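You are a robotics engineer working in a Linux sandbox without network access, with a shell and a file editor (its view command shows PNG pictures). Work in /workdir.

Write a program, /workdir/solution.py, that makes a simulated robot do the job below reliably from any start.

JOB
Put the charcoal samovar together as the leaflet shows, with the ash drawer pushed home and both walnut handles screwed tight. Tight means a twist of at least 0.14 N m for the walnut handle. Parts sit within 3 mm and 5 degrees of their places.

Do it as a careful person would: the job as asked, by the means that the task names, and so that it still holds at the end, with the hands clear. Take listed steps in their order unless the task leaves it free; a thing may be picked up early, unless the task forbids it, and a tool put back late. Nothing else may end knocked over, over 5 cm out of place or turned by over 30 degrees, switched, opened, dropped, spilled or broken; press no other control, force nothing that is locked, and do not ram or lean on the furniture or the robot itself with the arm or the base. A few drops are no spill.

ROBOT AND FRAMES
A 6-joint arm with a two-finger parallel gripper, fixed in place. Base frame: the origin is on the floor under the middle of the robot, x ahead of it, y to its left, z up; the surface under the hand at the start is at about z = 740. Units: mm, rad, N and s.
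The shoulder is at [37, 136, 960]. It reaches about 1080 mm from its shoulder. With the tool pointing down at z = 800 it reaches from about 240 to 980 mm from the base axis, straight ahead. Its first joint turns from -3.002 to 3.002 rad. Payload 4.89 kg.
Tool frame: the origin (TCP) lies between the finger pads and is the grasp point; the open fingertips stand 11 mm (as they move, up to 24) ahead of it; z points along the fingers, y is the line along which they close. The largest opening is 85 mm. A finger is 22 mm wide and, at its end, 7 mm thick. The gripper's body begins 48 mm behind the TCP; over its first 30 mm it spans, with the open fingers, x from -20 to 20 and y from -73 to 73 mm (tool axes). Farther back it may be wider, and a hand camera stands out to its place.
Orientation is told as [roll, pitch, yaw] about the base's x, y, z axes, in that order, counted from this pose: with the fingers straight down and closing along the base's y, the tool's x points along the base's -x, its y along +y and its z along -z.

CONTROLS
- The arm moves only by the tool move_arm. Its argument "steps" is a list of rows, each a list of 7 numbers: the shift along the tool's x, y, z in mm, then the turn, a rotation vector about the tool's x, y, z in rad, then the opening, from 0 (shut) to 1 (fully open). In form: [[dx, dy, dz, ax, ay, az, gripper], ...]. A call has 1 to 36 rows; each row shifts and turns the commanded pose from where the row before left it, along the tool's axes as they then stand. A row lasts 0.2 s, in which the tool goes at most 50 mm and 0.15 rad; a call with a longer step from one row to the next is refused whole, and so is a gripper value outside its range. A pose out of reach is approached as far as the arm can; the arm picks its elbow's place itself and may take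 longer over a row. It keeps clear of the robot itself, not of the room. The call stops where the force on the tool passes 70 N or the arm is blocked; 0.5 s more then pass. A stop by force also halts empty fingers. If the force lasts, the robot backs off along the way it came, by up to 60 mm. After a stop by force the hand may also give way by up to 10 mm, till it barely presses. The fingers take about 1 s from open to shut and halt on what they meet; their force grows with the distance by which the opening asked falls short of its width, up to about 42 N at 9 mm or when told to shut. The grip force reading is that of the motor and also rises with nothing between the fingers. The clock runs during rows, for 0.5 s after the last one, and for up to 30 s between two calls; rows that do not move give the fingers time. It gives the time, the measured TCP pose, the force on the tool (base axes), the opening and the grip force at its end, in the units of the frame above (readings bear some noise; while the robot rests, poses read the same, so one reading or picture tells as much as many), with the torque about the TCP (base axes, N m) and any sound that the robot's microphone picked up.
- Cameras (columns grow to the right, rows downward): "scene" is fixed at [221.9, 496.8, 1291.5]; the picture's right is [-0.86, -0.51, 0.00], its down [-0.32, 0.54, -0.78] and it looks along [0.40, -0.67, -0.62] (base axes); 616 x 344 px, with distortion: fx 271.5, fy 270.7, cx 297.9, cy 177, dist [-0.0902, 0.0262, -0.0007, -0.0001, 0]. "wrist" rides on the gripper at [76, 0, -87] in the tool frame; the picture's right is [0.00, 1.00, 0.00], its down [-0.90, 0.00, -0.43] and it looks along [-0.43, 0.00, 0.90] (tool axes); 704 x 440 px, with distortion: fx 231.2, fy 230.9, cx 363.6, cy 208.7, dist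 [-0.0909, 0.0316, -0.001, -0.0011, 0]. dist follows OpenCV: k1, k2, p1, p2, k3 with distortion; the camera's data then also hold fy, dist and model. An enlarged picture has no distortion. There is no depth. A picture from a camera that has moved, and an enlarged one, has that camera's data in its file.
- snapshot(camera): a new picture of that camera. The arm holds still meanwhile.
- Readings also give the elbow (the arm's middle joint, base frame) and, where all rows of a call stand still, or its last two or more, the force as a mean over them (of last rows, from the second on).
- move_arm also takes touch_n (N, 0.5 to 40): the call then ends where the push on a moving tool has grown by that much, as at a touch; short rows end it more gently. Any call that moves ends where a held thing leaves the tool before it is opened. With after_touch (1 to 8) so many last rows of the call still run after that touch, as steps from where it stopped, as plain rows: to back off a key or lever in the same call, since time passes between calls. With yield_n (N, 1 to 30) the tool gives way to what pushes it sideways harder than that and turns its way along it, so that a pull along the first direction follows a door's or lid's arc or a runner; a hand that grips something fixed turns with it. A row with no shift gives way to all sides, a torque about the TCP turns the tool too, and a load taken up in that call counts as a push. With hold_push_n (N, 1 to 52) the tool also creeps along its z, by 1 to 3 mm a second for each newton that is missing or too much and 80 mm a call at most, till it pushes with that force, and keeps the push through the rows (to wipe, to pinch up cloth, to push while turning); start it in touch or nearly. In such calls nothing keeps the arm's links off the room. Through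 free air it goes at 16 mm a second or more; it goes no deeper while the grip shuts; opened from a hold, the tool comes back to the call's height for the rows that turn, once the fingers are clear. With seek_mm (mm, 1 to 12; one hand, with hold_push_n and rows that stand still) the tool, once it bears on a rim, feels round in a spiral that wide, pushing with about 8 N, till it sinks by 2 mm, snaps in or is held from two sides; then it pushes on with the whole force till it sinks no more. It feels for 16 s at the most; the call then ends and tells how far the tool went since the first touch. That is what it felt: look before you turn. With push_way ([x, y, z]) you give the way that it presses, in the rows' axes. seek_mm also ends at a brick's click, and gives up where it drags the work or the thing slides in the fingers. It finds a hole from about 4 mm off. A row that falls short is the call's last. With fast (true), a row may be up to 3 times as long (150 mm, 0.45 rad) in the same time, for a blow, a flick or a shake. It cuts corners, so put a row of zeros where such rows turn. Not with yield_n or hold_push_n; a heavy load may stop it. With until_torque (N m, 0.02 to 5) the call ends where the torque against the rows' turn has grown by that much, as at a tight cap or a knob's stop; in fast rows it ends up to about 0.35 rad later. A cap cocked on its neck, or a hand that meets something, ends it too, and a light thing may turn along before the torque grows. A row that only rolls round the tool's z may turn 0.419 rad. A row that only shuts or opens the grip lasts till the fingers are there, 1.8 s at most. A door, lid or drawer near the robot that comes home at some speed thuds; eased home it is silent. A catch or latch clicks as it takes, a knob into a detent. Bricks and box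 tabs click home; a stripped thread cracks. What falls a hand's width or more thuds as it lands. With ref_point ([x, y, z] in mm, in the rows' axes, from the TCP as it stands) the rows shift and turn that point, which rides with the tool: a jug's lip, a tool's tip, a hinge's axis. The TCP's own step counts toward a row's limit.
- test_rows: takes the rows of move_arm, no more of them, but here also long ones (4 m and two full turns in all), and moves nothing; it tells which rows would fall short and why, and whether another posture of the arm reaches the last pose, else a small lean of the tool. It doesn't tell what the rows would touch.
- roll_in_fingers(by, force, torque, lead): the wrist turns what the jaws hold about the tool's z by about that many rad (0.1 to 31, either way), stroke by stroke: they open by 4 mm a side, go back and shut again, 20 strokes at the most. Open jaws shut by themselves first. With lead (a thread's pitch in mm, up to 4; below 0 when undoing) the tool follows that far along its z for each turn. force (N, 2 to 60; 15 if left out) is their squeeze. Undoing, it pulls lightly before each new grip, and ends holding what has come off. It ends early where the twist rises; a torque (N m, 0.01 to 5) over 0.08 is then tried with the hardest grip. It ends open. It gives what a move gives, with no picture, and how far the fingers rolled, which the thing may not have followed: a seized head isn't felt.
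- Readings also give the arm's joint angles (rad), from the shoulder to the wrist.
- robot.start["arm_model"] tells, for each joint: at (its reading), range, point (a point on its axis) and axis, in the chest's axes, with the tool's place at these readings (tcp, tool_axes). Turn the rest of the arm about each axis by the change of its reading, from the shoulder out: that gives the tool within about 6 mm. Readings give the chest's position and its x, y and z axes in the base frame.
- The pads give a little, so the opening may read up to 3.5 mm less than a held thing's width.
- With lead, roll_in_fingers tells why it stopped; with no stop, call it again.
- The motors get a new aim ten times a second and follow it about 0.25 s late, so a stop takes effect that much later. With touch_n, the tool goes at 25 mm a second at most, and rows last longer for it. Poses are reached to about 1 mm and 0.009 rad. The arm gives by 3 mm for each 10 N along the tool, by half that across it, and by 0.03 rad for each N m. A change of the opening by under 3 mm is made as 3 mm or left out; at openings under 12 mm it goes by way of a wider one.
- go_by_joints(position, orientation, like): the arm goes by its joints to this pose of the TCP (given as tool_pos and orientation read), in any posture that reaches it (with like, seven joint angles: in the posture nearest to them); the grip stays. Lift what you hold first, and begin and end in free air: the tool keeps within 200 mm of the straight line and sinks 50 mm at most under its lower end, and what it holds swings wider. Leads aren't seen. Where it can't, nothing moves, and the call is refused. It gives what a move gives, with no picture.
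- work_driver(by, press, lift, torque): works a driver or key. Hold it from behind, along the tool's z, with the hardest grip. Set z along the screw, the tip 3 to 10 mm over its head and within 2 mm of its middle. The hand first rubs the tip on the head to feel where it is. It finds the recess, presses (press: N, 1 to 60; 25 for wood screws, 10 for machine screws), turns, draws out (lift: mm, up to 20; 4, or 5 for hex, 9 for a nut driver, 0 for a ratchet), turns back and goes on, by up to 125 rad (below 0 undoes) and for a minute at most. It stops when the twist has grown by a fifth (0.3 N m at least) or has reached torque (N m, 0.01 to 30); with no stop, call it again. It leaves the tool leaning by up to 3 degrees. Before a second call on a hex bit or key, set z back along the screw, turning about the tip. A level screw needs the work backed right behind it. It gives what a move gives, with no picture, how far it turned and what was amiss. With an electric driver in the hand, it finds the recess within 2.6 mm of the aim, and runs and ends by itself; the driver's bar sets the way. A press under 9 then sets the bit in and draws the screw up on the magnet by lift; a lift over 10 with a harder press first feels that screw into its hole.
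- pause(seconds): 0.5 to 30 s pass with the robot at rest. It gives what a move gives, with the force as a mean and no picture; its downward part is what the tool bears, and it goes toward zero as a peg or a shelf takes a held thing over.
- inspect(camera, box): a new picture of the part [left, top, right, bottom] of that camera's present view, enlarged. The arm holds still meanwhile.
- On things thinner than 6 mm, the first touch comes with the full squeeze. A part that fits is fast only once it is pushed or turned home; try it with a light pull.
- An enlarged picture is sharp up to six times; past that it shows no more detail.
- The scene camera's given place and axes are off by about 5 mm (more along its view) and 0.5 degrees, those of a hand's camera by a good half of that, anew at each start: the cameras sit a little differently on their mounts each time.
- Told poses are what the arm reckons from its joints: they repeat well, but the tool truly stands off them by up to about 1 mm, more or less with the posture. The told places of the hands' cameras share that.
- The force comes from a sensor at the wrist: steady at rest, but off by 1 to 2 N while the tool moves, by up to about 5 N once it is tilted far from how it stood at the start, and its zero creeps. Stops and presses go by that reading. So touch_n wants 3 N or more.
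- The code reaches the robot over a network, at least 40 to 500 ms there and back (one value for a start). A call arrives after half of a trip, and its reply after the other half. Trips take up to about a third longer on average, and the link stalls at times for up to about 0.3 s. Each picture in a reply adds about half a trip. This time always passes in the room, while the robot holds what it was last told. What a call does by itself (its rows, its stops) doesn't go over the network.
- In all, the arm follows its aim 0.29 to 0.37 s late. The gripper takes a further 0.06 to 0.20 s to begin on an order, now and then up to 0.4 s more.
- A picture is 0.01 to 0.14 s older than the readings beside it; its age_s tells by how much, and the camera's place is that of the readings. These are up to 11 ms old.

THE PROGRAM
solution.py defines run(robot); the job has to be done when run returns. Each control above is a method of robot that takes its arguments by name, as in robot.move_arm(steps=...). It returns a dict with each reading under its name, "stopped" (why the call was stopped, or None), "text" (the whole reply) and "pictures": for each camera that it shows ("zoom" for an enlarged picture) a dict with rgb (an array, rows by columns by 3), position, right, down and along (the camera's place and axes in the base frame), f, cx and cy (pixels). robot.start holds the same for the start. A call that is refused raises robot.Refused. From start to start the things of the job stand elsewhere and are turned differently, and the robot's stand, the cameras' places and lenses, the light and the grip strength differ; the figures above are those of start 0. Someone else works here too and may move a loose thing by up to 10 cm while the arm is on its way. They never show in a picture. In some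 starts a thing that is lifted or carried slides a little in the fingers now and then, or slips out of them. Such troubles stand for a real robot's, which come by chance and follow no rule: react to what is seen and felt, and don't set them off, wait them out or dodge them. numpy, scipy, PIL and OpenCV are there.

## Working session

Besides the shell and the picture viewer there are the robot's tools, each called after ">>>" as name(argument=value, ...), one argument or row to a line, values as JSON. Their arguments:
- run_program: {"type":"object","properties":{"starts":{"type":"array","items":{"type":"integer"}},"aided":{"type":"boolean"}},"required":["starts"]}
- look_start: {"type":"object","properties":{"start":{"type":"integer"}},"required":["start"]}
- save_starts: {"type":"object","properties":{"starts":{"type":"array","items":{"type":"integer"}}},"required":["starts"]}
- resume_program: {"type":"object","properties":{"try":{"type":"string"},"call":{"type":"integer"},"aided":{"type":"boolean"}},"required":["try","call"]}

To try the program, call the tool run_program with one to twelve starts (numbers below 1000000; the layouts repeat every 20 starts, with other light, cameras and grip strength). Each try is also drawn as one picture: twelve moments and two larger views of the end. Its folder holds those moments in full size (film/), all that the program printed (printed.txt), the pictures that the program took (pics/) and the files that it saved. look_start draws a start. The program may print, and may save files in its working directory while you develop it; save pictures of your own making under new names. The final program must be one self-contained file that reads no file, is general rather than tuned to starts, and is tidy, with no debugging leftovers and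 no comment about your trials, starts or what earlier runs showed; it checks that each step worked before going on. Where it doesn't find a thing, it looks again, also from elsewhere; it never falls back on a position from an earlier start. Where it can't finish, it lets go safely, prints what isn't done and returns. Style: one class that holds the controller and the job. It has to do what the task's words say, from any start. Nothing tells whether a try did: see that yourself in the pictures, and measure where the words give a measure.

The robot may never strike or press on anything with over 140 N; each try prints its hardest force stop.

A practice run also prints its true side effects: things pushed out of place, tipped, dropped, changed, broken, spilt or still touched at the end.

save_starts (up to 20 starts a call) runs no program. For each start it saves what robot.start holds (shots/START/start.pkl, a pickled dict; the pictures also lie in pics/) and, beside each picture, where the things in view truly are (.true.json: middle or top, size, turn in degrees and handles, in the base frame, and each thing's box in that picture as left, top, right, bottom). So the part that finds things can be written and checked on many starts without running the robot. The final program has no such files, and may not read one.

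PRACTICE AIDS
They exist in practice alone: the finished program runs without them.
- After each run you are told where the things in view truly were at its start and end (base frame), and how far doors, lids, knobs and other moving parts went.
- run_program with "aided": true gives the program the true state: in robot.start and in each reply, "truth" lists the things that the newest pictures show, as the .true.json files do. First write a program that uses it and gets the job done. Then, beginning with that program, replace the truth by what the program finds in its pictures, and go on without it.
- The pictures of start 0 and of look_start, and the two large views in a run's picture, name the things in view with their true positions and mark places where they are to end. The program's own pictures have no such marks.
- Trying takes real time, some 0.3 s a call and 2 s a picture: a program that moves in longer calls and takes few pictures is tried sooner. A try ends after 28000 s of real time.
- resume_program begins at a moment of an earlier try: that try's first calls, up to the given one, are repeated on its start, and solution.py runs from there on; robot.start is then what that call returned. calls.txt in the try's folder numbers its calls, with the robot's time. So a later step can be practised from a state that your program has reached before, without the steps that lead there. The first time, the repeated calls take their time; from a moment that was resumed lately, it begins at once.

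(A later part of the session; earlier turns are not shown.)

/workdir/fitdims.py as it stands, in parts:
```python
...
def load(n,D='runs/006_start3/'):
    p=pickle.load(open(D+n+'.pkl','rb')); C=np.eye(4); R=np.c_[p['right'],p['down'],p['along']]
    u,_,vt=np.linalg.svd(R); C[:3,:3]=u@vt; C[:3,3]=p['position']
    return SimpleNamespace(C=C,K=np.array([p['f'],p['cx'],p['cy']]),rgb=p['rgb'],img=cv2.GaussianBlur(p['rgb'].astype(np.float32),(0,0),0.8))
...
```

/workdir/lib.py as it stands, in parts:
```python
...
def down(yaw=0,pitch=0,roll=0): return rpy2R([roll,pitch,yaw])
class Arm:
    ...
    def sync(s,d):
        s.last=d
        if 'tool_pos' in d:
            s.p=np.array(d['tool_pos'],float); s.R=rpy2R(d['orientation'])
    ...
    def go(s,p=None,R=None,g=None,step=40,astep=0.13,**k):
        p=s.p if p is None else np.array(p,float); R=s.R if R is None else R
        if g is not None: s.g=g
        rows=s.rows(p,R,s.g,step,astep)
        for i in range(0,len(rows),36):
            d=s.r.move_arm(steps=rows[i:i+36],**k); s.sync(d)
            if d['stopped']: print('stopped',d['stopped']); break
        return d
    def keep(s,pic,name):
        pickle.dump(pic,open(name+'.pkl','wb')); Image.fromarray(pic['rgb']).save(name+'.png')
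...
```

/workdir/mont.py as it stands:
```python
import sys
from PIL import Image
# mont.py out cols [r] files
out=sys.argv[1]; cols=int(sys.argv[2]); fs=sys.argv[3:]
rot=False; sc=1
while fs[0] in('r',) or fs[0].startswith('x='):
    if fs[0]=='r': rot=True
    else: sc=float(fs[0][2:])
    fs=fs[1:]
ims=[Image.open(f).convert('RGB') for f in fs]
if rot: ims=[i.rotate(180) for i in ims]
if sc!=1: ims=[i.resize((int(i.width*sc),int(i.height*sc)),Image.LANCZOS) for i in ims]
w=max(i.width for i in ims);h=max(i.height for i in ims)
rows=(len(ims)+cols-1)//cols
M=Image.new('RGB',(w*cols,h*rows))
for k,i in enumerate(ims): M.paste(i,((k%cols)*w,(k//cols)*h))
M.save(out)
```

View /workdir/m.png

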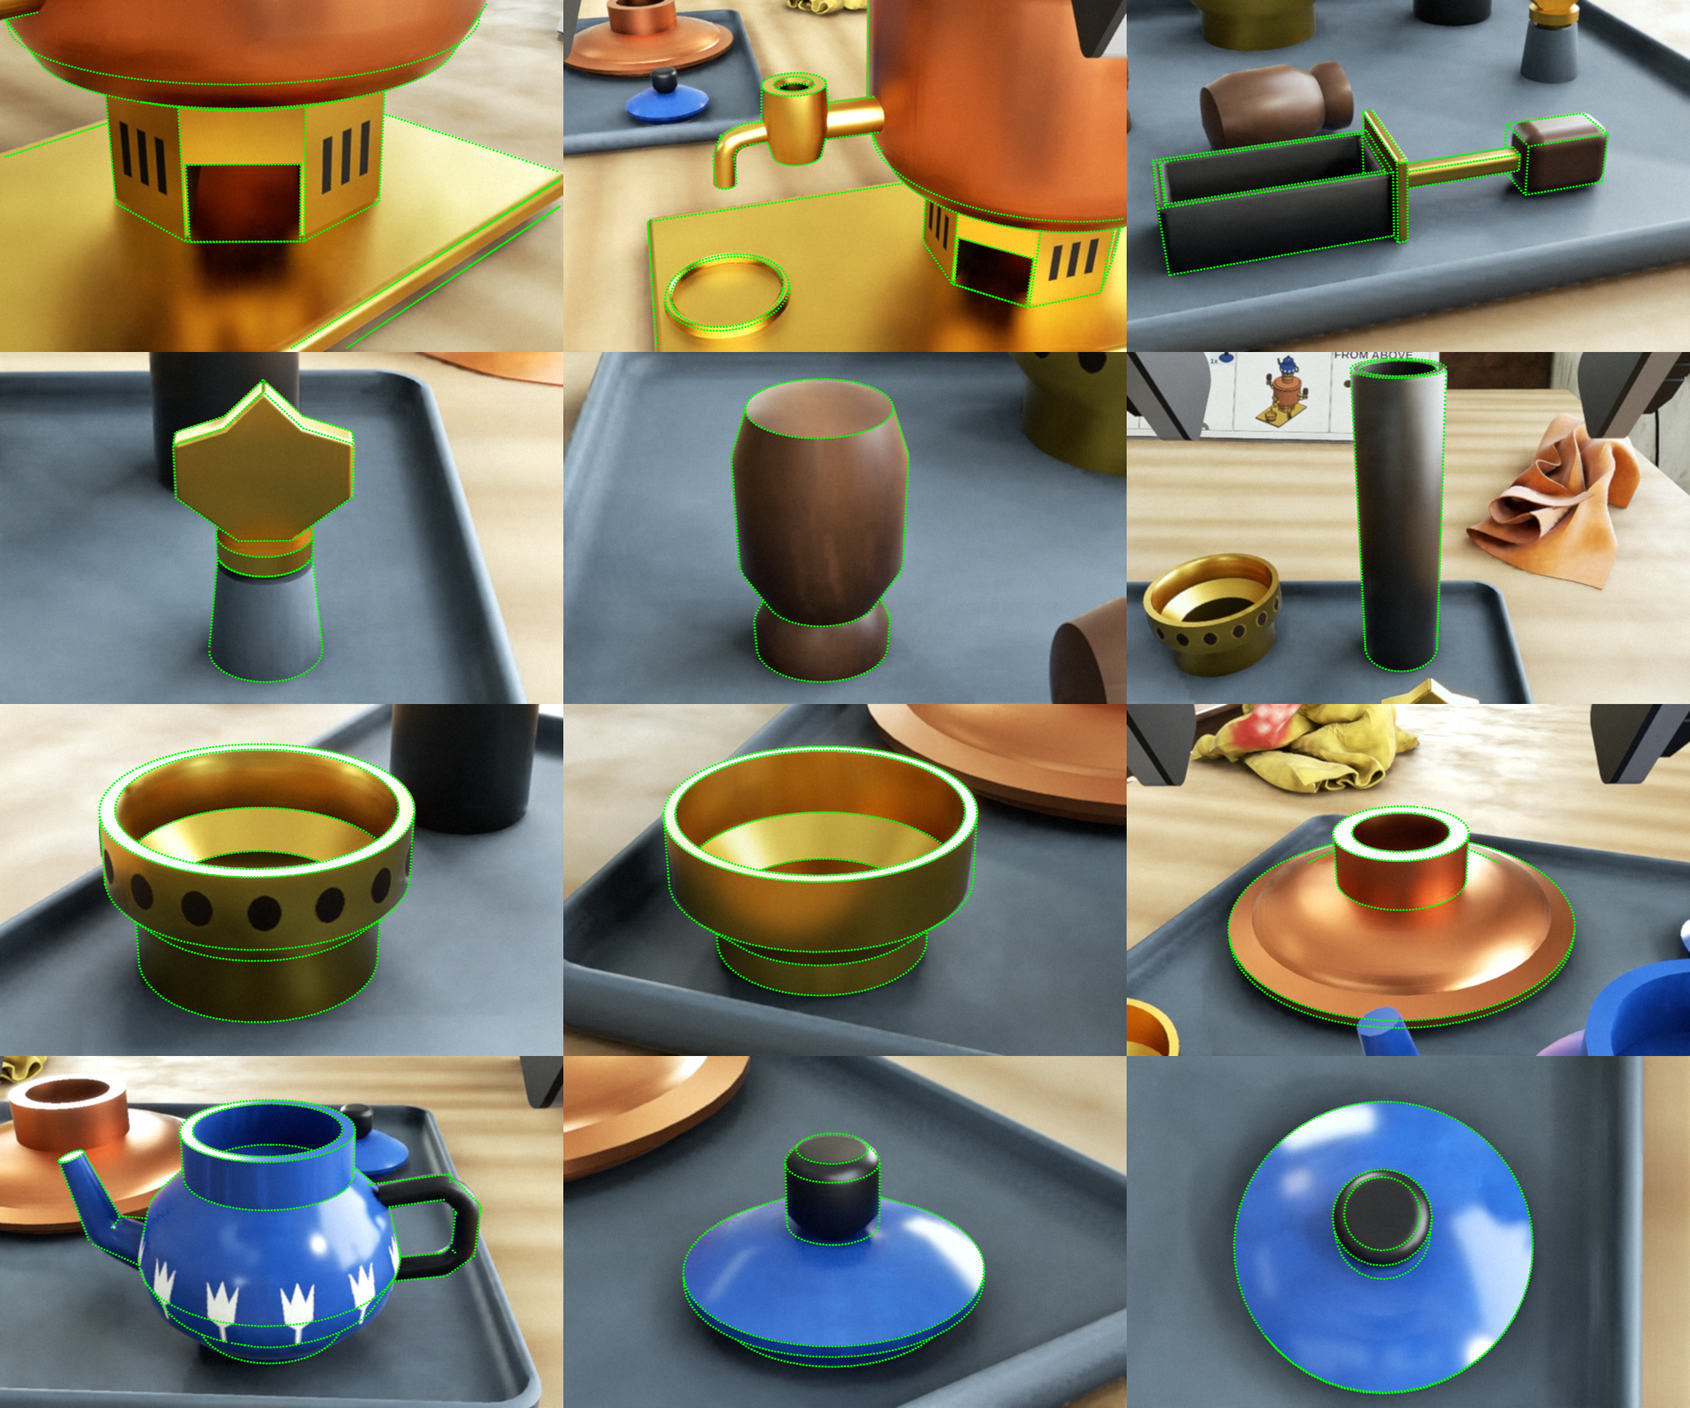

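```bash
cd /workdir; cat > solution.py <<'E'
import sys; sys.path.insert(0,'/workdir')
from lib import *
def run(robot):
    a=Arm(robot)
    def show(t,d): print(t,d['clock'],d['tool_pos'],d['orientation'],d['contact_force'],d['finger_gap'],d['finger_force'],d['stopped']); a.sync(d); return d
    t=time.time()
    show('go',a.go([520,-200,850],down(0),g=0))
    for k in range(3): show('zero',robot.move_arm(steps=[[0,0,0,0,0,0,0]]))
    for k in range(6): show('x+.3',robot.move_arm(steps=[[-.3,0,0,0,0,0,0],[0]*7]))
    for k in range(4): show('x-.3',robot.move_arm(steps=[[.3,0,0,0,0,0,0],[0]*7]))
    for k in range(3): show('y+.5',robot.move_arm(steps=[[0,.5,0,0,0,0,0],[0]*7]))
    for k in range(2): show('back forth',robot.move_arm(steps=[[30,0,0,0,0,0,0],[-30,0,0,0,0,0,0],[0]*7]))
    for k in range(2): show('forth back',robot.move_arm(steps=[[-30,0,0,0,0,0,0],[30,0,0,0,0,0,0],[0]*7]))
    show('slow',robot.move_arm(steps=[[0,0,25,0,0,0,0]]*2+[[0,0,5,0,0,0,0]]*4))
    d=show('touch',robot.move_arm(steps=[[0,0,2,0,0,0,0]]*12,touch_n=4)); print(d['text'])
    show('zero',robot.move_arm(steps=[[0]*7]*3))
    show('up1',robot.move_arm(steps=[[0,0,-1,0,0,0,0]]+[[0]*7]*3))
    show('up1',robot.move_arm(steps=[[0,0,-1,0,0,0,0]]+[[0]*7]*3))
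    show('up',robot.move_arm(steps=[[0,0,-8,0,0,0,0]]+[[0]*7]*3))
    d=show('hold',robot.move_arm(steps=[[0]*7]*10,hold_push_n=10)); print(d['text'][-300:])
    show('up',robot.move_arm(steps=[[0,0,-8,0,0,0,0]]+[[0]*7]*3))
    show('up',robot.move_arm(steps=[[0,0,-30,0,0,0,1]]+[[0,0,0,0,0,0,1]]*3))
    show('touch open',robot.move_arm(steps=[[0,0,5,0,0,0,1]]*12,touch_n=4))
    show('up',robot.move_arm(steps=[[0,0,-30,0,0,0,.6]]+[[0,0,0,0,0,0,.6]]*3))
    show('touch 51',robot.move_arm(steps=[[0,0,2,0,0,0,.6]]*20,touch_n=4))
    show('up',robot.move_arm(steps=[[0,0,-30,0,0,0,.6]]))
    print(robot.test_rows(steps=[[0,0,0,0,0,3.1,1],[0,0,0,0,0,1,1]]))
    print(time.time()-t)
E
```

```text
(no output)
```

>>> run_program(
  starts=[3],
)

```text
start 3: the program ran to its end; ended at 53 s after 35 calls; force stops 0; side effects: none; picture: runs/008_start3/film.png
truly, at the start (base frame, mm): ash drawer middle [520.0, -409.0, 756.0], turned -90.0 degrees; drip bowl middle [521.0, 270.0, 758.0], turned -93.0 degrees; fire pipe middle [680.0, -485.0, 811.0], turned -90.0 degrees; tank lid middle [648.0, 226.0, 765.0], turned -93.0 degrees; pierced crown middle [684.0, -397.0, 761.0], turned -178.0 degrees; enamel teapot middle [526.0, 132.0, 778.0], turned -93.0 degrees; enamel teapot lid middle [656.0, 92.0, 759.0], turned -93.0 degrees; tap key middle [600.0, -495.0, 772.0], turned -90.0 degrees; walnut handle middle [600.0, -330.0, 766.0], turned 90.0 degrees; walnut handle middle [568.0, -385.0, 757.0], turned -77.0 degrees; charcoal samovar middle [751.0, -120.0, 815.0], turned -90.0 degrees; slate samovar tray middle [601.0, 181.0, 747.0], turned -93.0 degrees
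truly, at the end (base frame, mm): ash drawer middle [520.0, -409.0, 756.0], turned -90.0 degrees; fire pipe middle [680.0, -485.0, 811.0], turned -90.0 degrees; tank lid middle [648.0, 226.0, 765.0], turned -93.0 degrees; pierced crown middle [684.0, -397.0, 761.0], turned -178.0 degrees; enamel teapot middle [526.0, 132.0, 778.0], turned -93.0 degrees; enamel teapot lid middle [656.0, 92.0, 759.0], turned -93.0 degrees; tap key middle [600.0, -495.0, 772.0], turned -90.0 degrees; walnut handle middle [600.0, -330.0, 766.0], turned 90.0 degrees; walnut handle middle [568.0, -385.0, 757.0], turned -77.0 degrees; slate fittings tray middle [600.0, -410.0, 752.0], turned -90.0 degrees; charcoal samovar middle [751.0, -120.0, 815.0], turned -90.0 degrees; slate samovar tray middle [601.0, 181.0, 747.0], turned -93.0 degrees
clock: 31.5
tool_pos: [520.7, -198.4, 763.8]
orientation: [-0.002, 0.0, 0.002]
contact_force: [0.6, -0.2, 1.3]
wrist_torque: [0.02, 0.05, -0.01]
finger_gap: 0.0
finger_force: 21.3
joint angles: [-0.675, 0.447, 0.0, 2.161, 2.611, 1.573, -0.677]
elbow: [208.0, -110.2, 1343.0]
joints allow a turn about the tool's z of: [3.665, -2.269]
chest position: [0.1, 0.0, 960.0]
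chest axes: [[1.0, 0.0, 0.0], [0.0, 1.0, 0.0], [0.0, 0.0, 1.0]]
stopped in row 10: the force on the tool changed by as much as was asked; the commanded pose now lies on the row's line, as far along as the tool got
zero 33.0 [520.7, -198.3, 763.8] [-0.003, -0.002, 0.002] [0.0, 0.3, 1.0] 0.0 21.2 None
up1 34.6 [520.9, -198.4, 764.8] [-0.003, -0.002, 0.002] [0.0, -0.2, 0.7] 0.0 21.2 None
up1 36.2 [520.8, -198.3, 765.7] [-0.003, -0.002, 0.002] [0.0, 0.1, 0.6] 0.0 21.0 None
up 37.8 [520.7, -198.4, 773.9] [-0.003, -0.002, 0.002] [-0.5, -0.2, 0.6] 0.0 20.9 None
hold 40.6 [520.6, -198.2, 763.8] [-0.003, -0.002, 0.002] [-2.6, 1.7, 10.9] 0.0 21.2 None
inger_gap: 0.0
finger_force: 21.2
joint angles: [-0.675, 0.447, 0.0, 2.161, 2.611, 1.573, -0.677]
elbow: [208.2, -110.0, 1343.1]
joints allow a turn about the tool's z of: [3.665, -2.269]
chest position: [-0.1, 0.1, 960.0]
chest axes: [[1.0, 0.0, 0.0002], [0.0, 1.0, -0.0001], [-0.0002, 0.0001, 1.0]]
up 42.2 [520.7, -198.1, 768.1] [-0.003, -0.002, 0.002] [-0.7, 0.0, 1.0] 0.0 20.8 None
up 43.8 [520.8, -198.2, 798.2] [0.002, -0.002, 0.002] [-0.3, 0.7, 0.2] 85.2 0.0 None
touch open 46.8 [520.5, -198.0, 750.8] [0.0, 0.0, 0.002] [-0.2, 0.2, 1.6] 85.2 0.1 stopped in row 12: the force on the tool changed by as much as was asked; the commanded pose now lies on the row's line, as far along as the tool got
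up 48.4 [520.5, -198.1, 780.7] [0.002, 0.0, 0.002] [-0.8, -0.3, 0.4] 51.2 0.1 None
touch 51 51.5 [520.7, -198.1, 760.6] [0.0, 0.0, 0.002] [-0.6, 0.0, 0.5] 51.2 0.1 stopped in row 12: the force on the tool changed by as much as was asked; the commanded pose now lies on the row's line, as far along as the tool got
up 52.5 [520.7, -198.2, 790.6] [0.0, -0.002, 0.002] [-0.1, 0.0, 0.2] 51.2 0.0 None
{'stopped': None, 'text': 'would fall short: row 2 (row 2: joint 6 at its end (1 is at the shoulder); short by 1.0 mm and 0.349 rad; another posture of the arm reaches the last pose)', 'would fall short': 'row 2 (row 2: joint 6 at its end (1 is at the shoulder); short by 1.0 mm and 0.349 rad; another posture of the arm reaches the last pose)', 'pictures': {}}
69.72890329360962
```

```bash
cd /workdir; head -24 runs/008_start3/printed.txt
```

```text
go 2.4 [520.3, -199.8, 849.7] [-0.002, -0.002, 0.002] [-0.9, 0.0, 1.4] 0.0 21.4 None
zero 3.4 [520.3, -199.4, 849.6] [-0.003, -0.002, 0.002] [-0.2, 0.2, 1.1] 0.0 21.0 None
zero 4.4 [520.3, -199.4, 849.6] [-0.003, -0.002, 0.002] [-0.2, 0.1, 0.7] 0.0 21.9 None
zero 5.4 [520.3, -199.4, 849.6] [-0.003, -0.002, 0.002] [-0.5, 0.5, 1.0] 0.0 20.5 None
x+.3 6.6 [520.3, -199.4, 849.6] [-0.003, -0.002, 0.002] [-0.6, 0.1, 1.0] 0.0 21.1 None
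x+.3 7.8 [520.3, -199.4, 849.6] [-0.003, -0.002, 0.002] [-0.3, -0.1, 1.0] 0.0 21.4 None
x+.3 9.0 [520.6, -200.1, 849.6] [-0.003, -0.002, 0.002] [-0.7, -0.2, 0.4] 0.0 21.5 None
x+.3 10.3 [520.7, -200.0, 849.7] [-0.003, -0.002, 0.002] [-0.9, -0.5, 0.9] 0.0 21.3 None
x+.3 11.5 [521.8, -199.4, 849.6] [-0.003, -0.002, 0.002] [-0.5, -0.2, 1.2] 0.0 21.4 None
x+.3 12.7 [521.8, -199.4, 849.6] [-0.003, -0.002, 0.002] [-0.7, -0.2, 0.6] 0.0 21.5 None
x-.3 13.9 [521.8, -199.4, 849.6] [-0.003, -0.002, 0.002] [-0.8, -0.2, 0.9] 0.0 20.6 None
x-.3 15.1 [521.8, -199.5, 849.6] [-0.003, -0.002, 0.002] [-0.4, 0.0, 0.9] 0.0 20.9 None
x-.3 16.3 [520.8, -200.2, 849.6] [-0.003, -0.002, 0.002] [-0.3, -0.1, 0.3] 0.0 21.7 None
x-.3 17.5 [520.8, -200.2, 849.6] [-0.003, -0.002, 0.002] [-0.6, -0.1, 0.1] 0.0 20.7 None
y+.5 18.7 [520.3, -199.1, 849.8] [-0.003, -0.002, 0.002] [-0.3, -0.4, 0.2] 0.0 21.1 None
y+.5 19.9 [520.3, -199.1, 849.8] [-0.003, -0.002, 0.002] [-0.7, -0.4, -0.4] 0.0 21.6 None
y+.5 21.2 [520.8, -198.2, 849.8] [-0.003, -0.002, 0.002] [-0.8, -0.1, 0.2] 0.0 21.5 None
back forth 22.6 [520.6, -198.1, 849.7] [-0.003, -0.002, 0.002] [0.3, 0.1, 0.5] 0.0 21.2 None
back forth 24.0 [520.9, -198.1, 849.7] [-0.003, -0.002, 0.002] [-0.5, -0.9, 0.1] 0.0 21.4 None
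forth back 25.4 [520.6, -198.3, 849.5] [-0.003, -0.002, 0.002] [-0.3, 0.3, 0.6] 0.0 21.4 None
forth back 26.8 [521.2, -198.4, 849.6] [-0.003, -0.002, 0.002] [-0.2, -0.4, 0.2] 0.0 21.0 None
slow 28.8 [521.0, -198.4, 779.3] [-0.002, -0.002, 0.002] [-0.6, 0.3, 1.3] 0.0 21.5 None
touch 31.5 [520.7, -198.4, 763.8] [-0.002, 0.0, 0.002] [0.6, -0.2, 1.3] 0.0 21.3 stopped in row 10: the force on the tool changed by as much as was asked; the commanded pose now lies on the row's line, as far along as the tool got
clock: 31.5
```

```bash
cd /workdir; cat > mech.py <<'E'
import sys; sys.path.insert(0,'/workdir')
from lib import *
def tip(gap): return 11+(np.sqrt(57.1**2-(gap/2-4.9)**2)-43)*13/14
class M(Arm):
    def show(s,t,d=None):
        d=d or s.last
        print(t,d['clock'],d['tool_pos'],d['orientation'],d['contact_force'],d['wrist_torque'],d['finger_gap'],d['finger_force'],(d['stopped'] or '')[:40],d.get('sound',''))
    def mv(s,p=None,R=None,g=None,step=40,**k):
        p=s.p if p is None else np.array(p,float); R=s.R if R is None else R
        if g is not None: s.g=g
        rows=s.rows(p,R,s.g,step)
        if not k: rows+=[[0]*6+[s.g]]
        for i in range(0,len(rows),36):
            d=s.r.move_arm(steps=rows[i:i+36],**k); s.last=d
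            if d['stopped']: break
        if d['stopped'] or 'hold_push_n' in k or 'yield_n' in k or np.linalg.norm(p-d['tool_pos'])>1.5: s.sync(d)
        else: s.p,s.R=p,R
        return d
    def grip(s,g):
        s.g=g; s.last=s.r.move_arm(steps=[[0]*6+[g]]*3)
    def pic(s,n,box=(200,80,530,286)):
        d=s.r.inspect(camera='wrist',box=list(box)); p=d['pictures']['zoom']; p['tool']=(s.last['tool_pos'],s.last['orientation'],s.last['finger_gap']); p['truth']=d.get('truth'); s.keep(p,n)
    def travel(s,p,R,h):
        if s.p[2]<h: s.mv([*s.p[:2],h])
        s.mv([*p[:2],max(h,p[2])],R); s.mv(p)
    def pick(s,n,P,R,w,ahead,h=960):
        p=np.array(P,float)-R[:,2]*ahead
        s.g=min(1,(w+22)/85)
        s.travel(p+[0,0,60],R,h); s.pic(n+'_pre')
        s.mv(p,step=5,touch_n=6); s.show(n+' down'); s.grip(0); s.show(n+' grip')
        s.mv(p+[0,0,50],step=15); s.show(n+' lift'); s.pic(n+'_hand')
def run(robot):
    a=M(robot); t=time.time()
    B=np.array([.8,.4,0]); A=np.array([792.5,-120,740])+B
    a.pic('fing',(250,200,480,344))
    # drawer
    R=down(np.pi/2,-.44); a.pick('drawer',np.array([520,-408-49,744+12])+B,R,15,tip(15)-6)
    R=down(np.pi/4,-.44); u=np.array([1,1,0])/2**.5
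    home=A-u*(38+3+49)+[0,0,22]-R[:,2]*(tip(15)-6)
    a.travel(home-u*68+[0,0,1.5],R,900); a.pic('drawer_at'); a.show('at')
    a.mv(home-u*10+[0,0,1.5],step=5,touch_n=8); a.show('in')
    d=a.mv(home+u*5+[0,0,1.],step=2,touch_n=15); a.show('home'); print(home,d['text'][-200:])
    a.grip(.45); a.mv(a.p-R[:,2]*40); a.pic('drawer_done')
    # bowl
    R=down(0,-.6); ah=tip(56)-6; a.pick('bowl',np.array([521,270,744+20])+B,R,56,ah,h=930)
    home=A+[-126,0,30]-R[:,2]*ah
    a.travel(home+[-50,0,10],R,900); a.pic('bowl_at'); a.mv(home+[0,0,10],step=5,touch_n=6); a.show('over'); a.pic('bowl_over')
    a.mv(home-[0,0,3],step=2,touch_n=5); a.show('set'); print(home); a.grip(.85); a.mv(a.p+[-50,0,15]); a.pic('bowl_done')
    # key
    R=down(0,-.2); ah=tip(32)-8; a.pick('key',np.array([600,-495,744+40])+B,R,32,ah,h=930)
    home=A+[-96,0,97+18]-R[:,2]*ah
    a.travel(home+[0,0,35],R,940); a.pic('key_at'); a.mv(home-[0,0,4],step=2,touch_n=5); a.show('set'); print(home); a.grip(.6); a.mv(a.p+[-20,0,50]); a.pic('key_done')
    # handle
    R=down(0); ah=tip(27)-12; a.pick('hup',np.array([600,-330,744+34])+B,R,27,ah,h=950)
    home=A+[0,-108,118+34]-R[:,2]*ah
    a.travel(home+[0,0,20],R,950); a.pic('hup_at'); a.mv(home,step=1.5,touch_n=4); a.show('set'); print(home)
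    for k in range(4):
        d=robot.roll_in_fingers(by=31,force=15,torque=.2,lead=1.0); a.sync(d); print(d['text'])
        if 'twist' in d['text']: break
    print(time.time()-t)
E
cp mech.py solution.py
```

```text
(no output)
```

>>> run_program(
  starts=[3],
  aided=true,
)

```text
start 3: the program ran to its end; ended at 137 s after 68 calls; force stops 0; side effects: none; picture: runs/009_start3/film.png
truly, at the start (base frame, mm): ash drawer middle [520.0, -409.0, 756.0], turned -90.0 degrees; drip bowl middle [521.0, 270.0, 758.0], turned -93.0 degrees; fire pipe middle [680.0, -485.0, 811.0], turned -90.0 degrees; tank lid middle [648.0, 226.0, 765.0], turned -93.0 degrees; pierced crown middle [684.0, -397.0, 761.0], turned -178.0 degrees; enamel teapot middle [526.0, 132.0, 778.0], turned -93.0 degrees; enamel teapot lid middle [656.0, 92.0, 759.0], turned -93.0 degrees; tap key middle [600.0, -495.0, 772.0], turned -90.0 degrees; walnut handle middle [600.0, -330.0, 766.0], turned 90.0 degrees; walnut handle middle [568.0, -385.0, 757.0], turned -77.0 degrees; charcoal samovar middle [751.0, -120.0, 815.0], turned -90.0 degrees; slate samovar tray middle [601.0, 181.0, 747.0], turned -93.0 degrees
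truly, at the end (base frame, mm): ash drawer middle [733.0, -179.0, 764.0], turned -135.0 degrees; drip bowl middle [666.0, -119.0, 771.0], turned -93.0 degrees; fire pipe middle [680.0, -485.0, 811.0], turned -90.0 degrees; tank lid middle [648.0, 226.0, 765.0], turned -93.0 degrees; pierced crown middle [684.0, -397.0, 761.0], turned -178.0 degrees; enamel teapot middle [526.0, 132.0, 778.0], turned -93.0 degrees; enamel teapot lid middle [656.0, 92.0, 759.0], turned -93.0 degrees; tap key middle [606.0, -507.0, 770.0], turned 110.0 degrees; walnut handle middle [795.0, -228.0, 762.0], turned -90.0 degrees; walnut handle middle [566.0, -385.0, 757.0], turned -167.0 degrees; charcoal samovar middle [767.0, -113.0, 815.0], turned -84.0 degrees; slate fittings tray middle [600.0, -410.0, 752.0], turned -90.0 degrees; samovar leaflet middle [1097.0, -316.0, 873.0], turned -94.0 degrees; orange napkin middle [869.0, -617.0, 758.0], its own corners [[878.0, -598.0, 741.0], [972.0, -642.0, 741.0], [782.0, -607.0, 780.0], [733.0, -603.0, 741.0]], 22% lying open
0, 2.0] [-0.03, -0.02, 0.0] 0.0 21.5  
[ 694.303793   -119.6         869.78075315]
hup down 93.7 [600.8, -329.4, 789.7] [-0.002, 0.0, -0.002] [-0.6, 0.1, 0.7] [-0.02, -0.08, 0.0] 48.5 0.2  
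hup grip 95.5 [600.8, -329.3, 789.8] [-0.002, 0.0, -0.002] [-0.9, -0.1, 1.2] [0.04, -0.1, 0.0] 26.8 27.0  
hup lift 97.3 [601.0, -329.2, 839.6] [-0.002, 0.0, -0.002] [0.2, -0.5, 0.6] [0.07, 0.04, -0.02] 26.8 26.8  
set 106.7 [793.6, -228.1, 903.6] [-0.002, 0.0, -0.002] [0.0, -0.2, 0.0] [0.03, 0.01, -0.01] 26.8 27.2  
[ 793.3        -227.6         903.48803143]
clock: 129.7
tool_pos: [794.0, -227.8, 901.0]
orientation: [0.004, 0.0, 0.002]
contact_force: [-0.4, -0.2, 0.7]
mean force: [-0.41, -0.07, 0.68]
wrist_torque: [0.01, -0.05, 0.0]
finger_gap: 0.0
finger_force: 21.7
joint angles: [-0.478, 0.742, 0.0, 1.168, 1.908, 1.567, -0.478]
elbow: [318.1, -125.9, 1272.9]
chest position: [0.1, 0.0, 960.0]
chest axes: [[1.0, 0.0, 0.0], [0.0, 1.0, 0.0], [0.0, 0.0, 1.0]]
heard: thud
fingers rolled: 3.142
strokes: 2
stopped: the grip shut on nothing
clock: 132.0
tool_pos: [794.0, -227.8, 901.0]
orientation: [0.004, 0.0, 0.002]
contact_force: [-0.5, -0.1, 0.7]
mean force: [-0.39, -0.08, 0.68]
wrist_torque: [0.0, -0.06, 0.0]
finger_gap: 0.0
finger_force: 22.0
joint angles: [-0.476, 0.742, 0.0, 1.168, 1.908, 1.567, -0.478]
elbow: [318.1, -125.9, 1272.9]
chest position: [0.1, 0.0, 960.0]
chest axes: [[1.0, 0.0, 0.0], [0.0, 1.0, 0.0], [0.0, 0.0, 1.0]]
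fingers rolled: 0.0
strokes: 0
stopped: the jaws are shut, and hold nothing
clock: 134.3
tool_pos: [794.0, -227.8, 901.0]
orientation: [0.004, 0.0, 0.002]
contact_force: [-0.5, -0.1, 0.5]
mean force: [-0.39, -0.12, 0.62]
wrist_torque: [0.01, -0.07, 0.0]
finger_gap: 0.0
finger_force: 22.2
joint angles: [-0.478, 0.742, 0.0, 1.168, 1.908, 1.567, -0.478]
elbow: [318.1, -125.9, 1272.9]
chest position: [0.1, 0.0, 960.0]
chest axes: [[1.0, 0.0, 0.0], [0.0, 1.0, 0.0], [0.0, 0.0, 1.0]]
fingers rolled: 0.0
strokes: 0
stopped: the jaws are shut, and hold nothing
clock: 136.6
tool_pos: [794.0, -227.8, 901.0]
orientation: [0.004, 0.0, 0.002]
contact_force: [-0.5, 0.0, 0.7]
mean force: [-0.47, -0.12, 0.57]
wrist_torque: [0.0, -0.06, 0.0]
finger_gap: 0.0
finger_force: 21.3
joint angles: [-0.478, 0.742, 0.0, 1.168, 1.908, 1.567, -0.478]
elbow: [318.1, -125.9, 1272.9]
chest position: [0.1, 0.0, 960.0]
chest axes: [[1.0, 0.0, 0.0], [0.0, 1.0, 0.0], [0.0, 0.0, 1.0]]
fingers rolled: 0.0
strokes: 0
stopped: the jaws are shut, and hold nothing
203.59750866889954
```

```bash
cd /workdir; head -32 runs/009_start3/printed.txt; tail -5 runs/009_start3/calls.txt; cd runs/009_start3; python3 ../../mont.py /workdir/m.png 3 r x=0.7 fing.png drawer_hand.png drawer_at.png drawer_done.png bowl_at.png bowl_over.png key_hand.png key_at.png hup_at.png
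```

```text
drawer down 9.4 [521.4, -464.5, 772.8] [-0.003, -0.442, 1.569] [0.4, -0.9, 0.4] [0.08, 0.06, 0.05] 37.2 0.1  
drawer grip 11.4 [521.3, -464.5, 772.8] [-0.003, -0.442, 1.569] [0.1, -0.8, 0.8] [0.06, 0.04, 0.04] 16.0 26.8  
drawer lift 13.2 [521.1, -464.1, 822.8] [-0.004, -0.44, 1.569] [1.3, -0.7, -0.3] [0.07, 0.18, 0.07] 16.0 26.3  
at 19.1 [679.4, -233.2, 779.7] [0.002, -0.438, 0.785] [0.2, 0.1, 0.3] [-0.06, 0.08, 0.03] 16.0 26.7  
in 21.7 [694.4, -218.3, 780.2] [0.002, -0.434, 0.785] [-0.9, -1.4, 0.4] [-0.15, 0.12, -0.04] 16.0 27.3 stopped in row 7: the force on the tool  
home 23.3 [695.7, -217.5, 780.7] [0.003, -0.436, 0.787] [0.0, -0.1, 0.6] [-0.07, 0.08, 0.01] 16.0 27.0 stopped in row 5: the force on the tool  
[ 724.2276618  -188.6723382   778.31978601] 0.0001, 0.0], [-0.0001, 1.0, 0.0], [0.0, 0.0, 1.0]]
stopped in row 5: the force on the tool changed by as much as was asked; the commanded pose now lies on the row's line, as far along as the tool got
bowl down 37.4 [515.1, 270.5, 776.9] [0.002, -0.602, -0.005] [-0.5, 0.3, 2.5] [-0.06, 0.17, 0.02] 78.0 0.1  
bowl grip 39.2 [514.9, 270.5, 777.0] [0.002, -0.602, -0.005] [-0.4, 0.1, 3.2] [-0.04, 0.22, 0.02] 55.5 26.6  
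bowl lift 41.0 [514.2, 270.3, 824.9] [0.002, -0.602, -0.005] [-0.5, 1.0, 0.2] [-0.14, 0.02, -0.07] 55.5 26.8  
over 50.8 [660.1, -118.7, 791.0] [-0.003, -0.604, 0.002] [-0.7, 0.1, 0.8] [-0.05, 0.06, 0.02] 55.5 26.5  
set 52.6 [660.4, -119.1, 790.1] [-0.003, -0.604, 0.002] [-1.5, 0.3, 2.6] [-0.07, 0.02, 0.0] 55.5 26.6 stopped in row 4: the force on the tool  
[ 659.64328603 -119.6         781.19178778]
key down 66.1 [598.6, -494.7, 798.4] [0.002, -0.195, 0.003] [-0.2, 0.1, 1.3] [-0.04, 0.02, 0.01] 54.5 0.0  
key grip 68.1 [598.6, -494.6, 798.4] [0.002, -0.195, 0.003] [-0.2, 0.2, 1.5] [-0.06, 0.0, 0.0] 32.0 27.2  
key lift 69.9 [598.5, -494.2, 848.2] [0.002, -0.195, 0.003] [-0.1, -0.2, 0.6] [0.0, 0.01, -0.01] 32.0 26.5  
set 81.0 [694.6, -120.0, 866.7] [0.002, -0.203, 0.001] [-0.5, 0.0, 2.0] [-0.03, -0.02, 0.0] 0.0 21.5  
[ 694.303793   -119.6         869.78075315]
hup down 93.7 [600.8, -329.4, 789.7] [-0.002, 0.0, -0.002] [-0.6, 0.1, 0.7] [-0.02, -0.08, 0.0] 48.5 0.2  
hup grip 95.5 [600.8, -329.3, 789.8] [-0.002, 0.0, -0.002] [-0.9, -0.1, 1.2] [0.04, -0.1, 0.0] 26.8 27.0  
hup lift 97.3 [601.0, -329.2, 839.6] [-0.002, 0.0, -0.002] [0.2, -0.5, 0.6] [0.07, 0.04, -0.02] 26.8 26.8  
set 106.7 [793.6, -228.1, 903.6] [-0.002, 0.0, -0.002] [0.0, -0.2, 0.0] [0.03, 0.01, -0.01] 26.8 27.2  
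[ 793.3        -227.6         903.48803143]
clock: 129.7
tool_pos: [794.0, -227.8, 901.0]
orientation: [0.004, 0.0, 0.002]
contact_force: [-0.4, -0.2, 0.7]
mean force: [-0.41, -0.07, 0.68]
wrist_torque: [0.01, -0.05, 0.0]
finger_gap: 0.0
finger_force: 21.7
64 106.7 s move_arm
65 129.7 s roll_in_fingers
66 132.0 s roll_in_fingers
67 134.3 s roll_in_fingers
68 136.6 s roll_in_fingers
```

View /workdir/m.png

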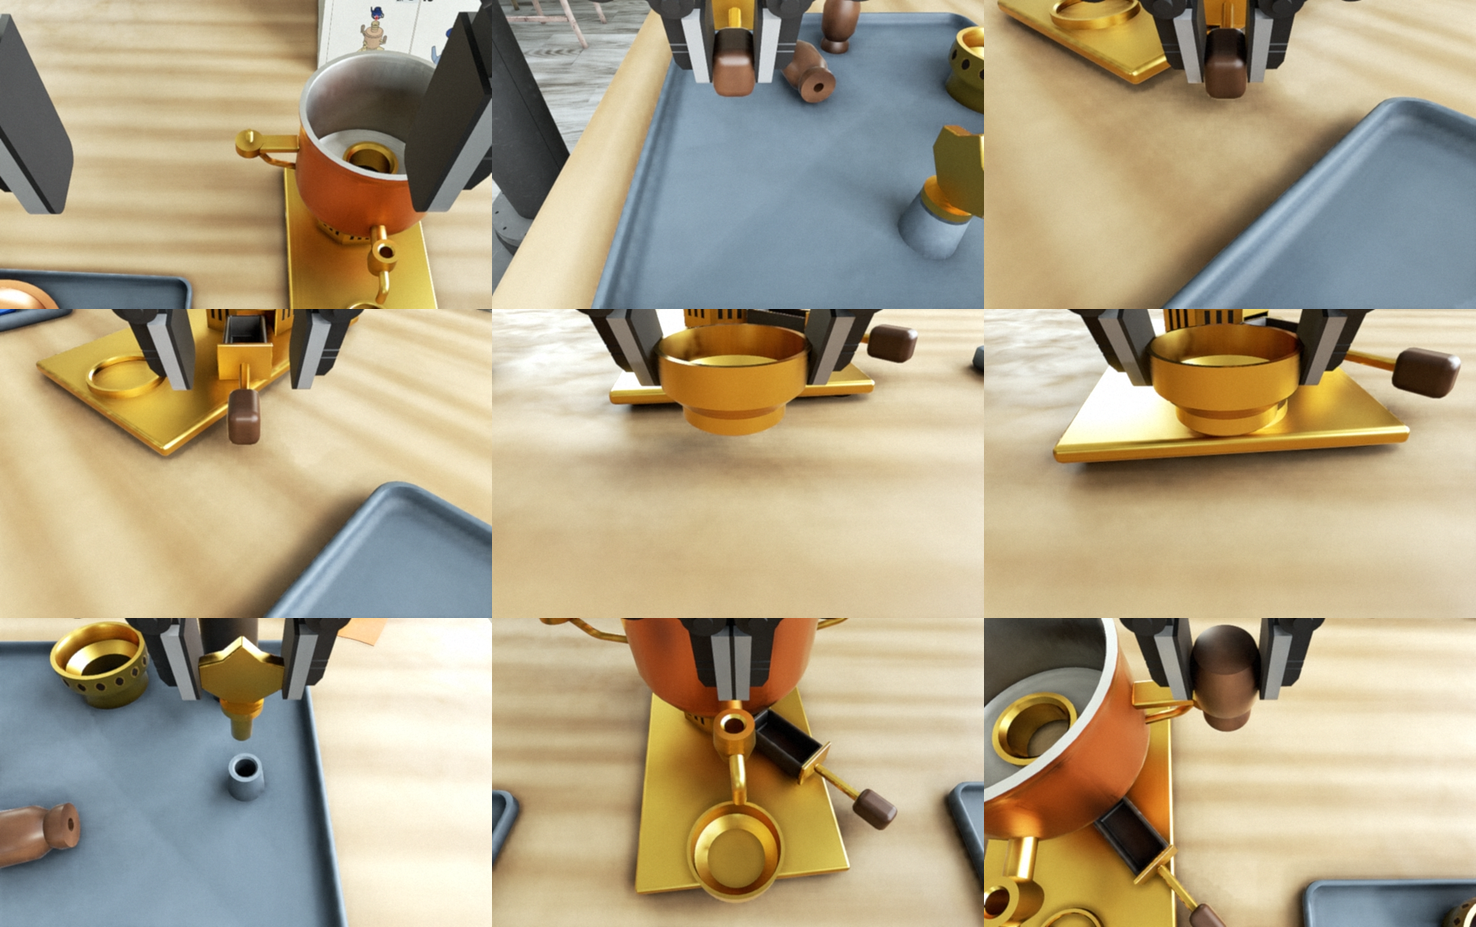

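```bash
cd /workdir; python3 - <<'E'
import pickle
for n in 'drawer_pre drawer_hand drawer_at drawer_done bowl_at bowl_over bowl_done key_pre key_hand key_at hup_pre hup_at'.split():
    p=pickle.load(open(f'runs/009_start3/{n}.pkl','rb'))
    print(n,[(t['name'][-7:],t['centre'],t['yaw'],t['tilt']) for t in p['truth'] if t['name'] in('charcoal samovar','ash drawer','tap key')])
E
sed -n 40,56p runs/009_start3/calls.txt; ls runs/009_start3/film;  cd runs/009_start3; python3 ../../mont.py /workdir/m.png 2  film/01* film/02* hup_pre.png drawer_done.png
```

```text
drawer_pre [(' drawer', [520.0, -409.0, 756.0], -90.0, 0), ('tap key', [600.0, -495.0, 772.0], -90.0, 0), ('samovar', [751.0, -120.0, 815.0], -90.0, 0)]
drawer_hand [(' drawer', [521.0, -409.0, 806.0], -90.0, 0), ('tap key', [600.0, -495.0, 772.0], -90.0, 0), ('samovar', [751.0, -120.0, 815.0], -90.0, 0)]
drawer_at [(' drawer', [718.0, -195.0, 766.0], -135.0, 4), ('tap key', [600.0, -495.0, 772.0], -90.0, 0), ('samovar', [766.0, -115.0, 815.0], -84.0, 0)]
drawer_done [(' drawer', [733.0, -179.0, 764.0], -135.0, 0), ('tap key', [600.0, -495.0, 772.0], -90.0, 0), ('samovar', [767.0, -113.0, 815.0], -84.0, 0)]
bowl_at [(' drawer', [733.0, -179.0, 764.0], -135.0, 0), ('tap key', [600.0, -495.0, 772.0], -90.0, 0), ('samovar', [767.0, -113.0, 815.0], -84.0, 0)]
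bowl_over [(' drawer', [733.0, -179.0, 764.0], -135.0, 0), ('tap key', [600.0, -495.0, 772.0], -90.0, 0), ('samovar', [767.0, -113.0, 815.0], -84.0, 0)]
bowl_done [(' drawer', [733.0, -179.0, 764.0], -135.0, 0), ('tap key', [600.0, -495.0, 772.0], -90.0, 0), ('samovar', [767.0, -113.0, 815.0], -84.0, 0)]
key_pre [(' drawer', [733.0, -179.0, 764.0], -135.0, 0), ('tap key', [600.0, -495.0, 772.0], -90.0, 0), ('samovar', [767.0, -113.0, 815.0], -84.0, 0)]
key_hand [(' drawer', [733.0, -179.0, 764.0], -135.0, 0), ('tap key', [600.0, -494.0, 820.0], -90.0, 2), ('samovar', [767.0, -113.0, 815.0], -84.0, 0)]
key_at [(' drawer', [733.0, -179.0, 764.0], -135.0, 0), ('tap key', [605.0, -507.0, 770.0], 109.0, 127), ('samovar', [767.0, -113.0, 815.0], -84.0, 0)]
hup_pre [(' drawer', [733.0, -179.0, 764.0], -135.0, 0), ('tap key', [605.0, -507.0, 770.0], 109.0, 127), ('samovar', [767.0, -113.0, 815.0], -84.0, 0)]
hup_at [(' drawer', [733.0, -179.0, 764.0], -135.0, 0), ('tap key', [606.0, -507.0, 770.0], 110.0, 127), ('samovar', [767.0, -113.0, 815.0], -84.0, 0)]
40 66.1 s move_arm
41 68.1 s move_arm
42 69.9 s move_arm
43 70.0 s inspect
44 71.6 s move_arm
45 74.6 s move_arm
46 75.8 s move_arm
47 76.0 s inspect
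48 81.0 s move_arm
49 83.2 s move_arm
50 84.7 s move_arm
51 84.8 s inspect
52 86.3 s move_arm
53 88.5 s move_arm
54 90.1 s move_arm
55 90.2 s inspect
56 93.7 s move_arm
00_0s.png
01_11s.png
02_23s.png
03_28s.png
04_39s.png
05_53s.png
06_66s.png
07_81s.png
08_94s.png
09_99s.png
10_130s.png
11_137s.png
```

View /workdir/m.png

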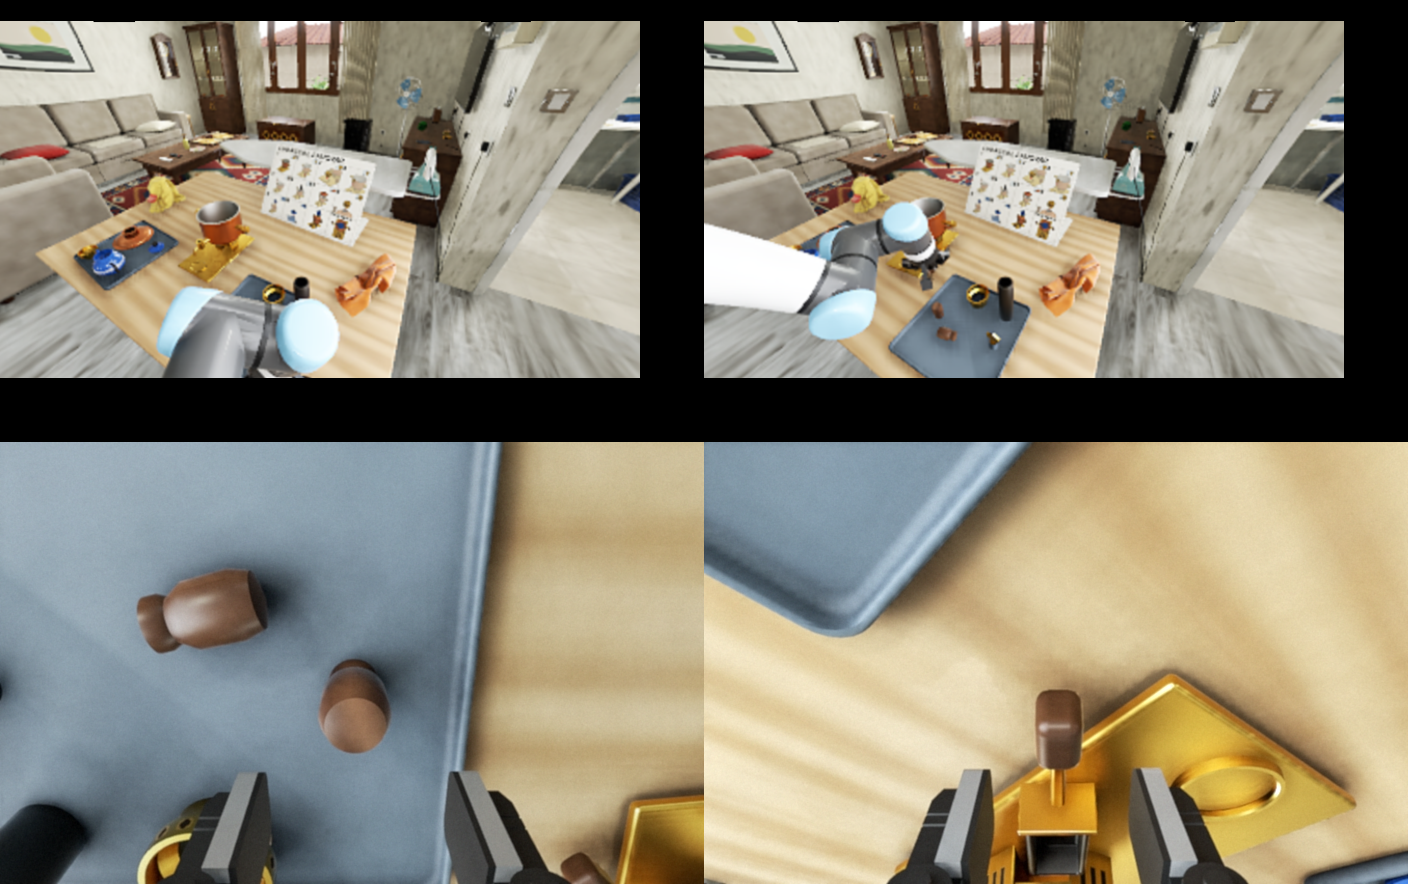

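```bash
cd /workdir; python3 - <<'E'
s=open('mech.py').read()
s=s.replace("            if d['stopped']: break\n","            if d['stopped'] and not k: s.show('STOP '+d['stopped'],d)\n            if d['stopped']: break\n")
s=s.replace("d.get('sound','')","d.get('heard','')").replace("box=(200,80,530,286)","box=(190,130,538,348)")
s=s.replace("a.pic('fing',(250,200,480,344))","a.pic('fing',(230,200,500,369))")
s=s.replace("a.travel(home-u*68+[0,0,1.5],R,900);","a.travel(home-u*105+[0,0,1.5],R,900); a.mv(home-u*68+[0,0,1.5],step=10);")
s=s[:s.index("    for k in range(4):\n")]
s+='''    for k in range(4):
        d=robot.roll_in_fingers(by=31,force=15,torque=.2,lead=1.0); a.sync(d); a.show('roll',d); print(d['text'][-130:])
        if 'twist' in str(d['stopped']) or 'noth' in str(d['stopped']): break
    a.grip(.6); a.mv(a.p+[0,0,50]); a.pic('hup_done')
    def top(n,P,w,zg,deep,goal,h,over,yaw=0):
        R=down(yaw); ah=tip(w)-deep; a.pick(n,np.array([*P,744+zg])+B,R,w,ah,h=h)
        R=down(0); home=A+[0,0,goal+zg+ah]
        a.travel(home+[0,0,over],R,home[2]+over+(75 if n=='pipe' else 0)); a.pic(n+'_at'); a.mv(home-[0,0,15],step=3,touch_n=5); a.show(n+' set'); print(home)
        a.mv(a.p-[0,0,3],step=1,touch_n=12); a.show(n+' set2')
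        a.grip(min(1,(w+20)/85)); a.mv(a.p+[0,0,50]); a.pic(n+'_done')
    top('pipe',[680,-485],36,125,12,64,970,40)
    top('lid',[648,226],52,34,9,144.2,980,70)
    top('crown',[684,-397],60,27,8,186,1000,25)
    top('pot',[526,132],51,62,6,206,1030,25,-.05)
    top('cap',[656,92],16,24,5,268,1080,20)
    print(time.time()-t)
'''
open('mech.py','w').write(s)
E
cp mech.py solution.py
```

```text
(no output)
```

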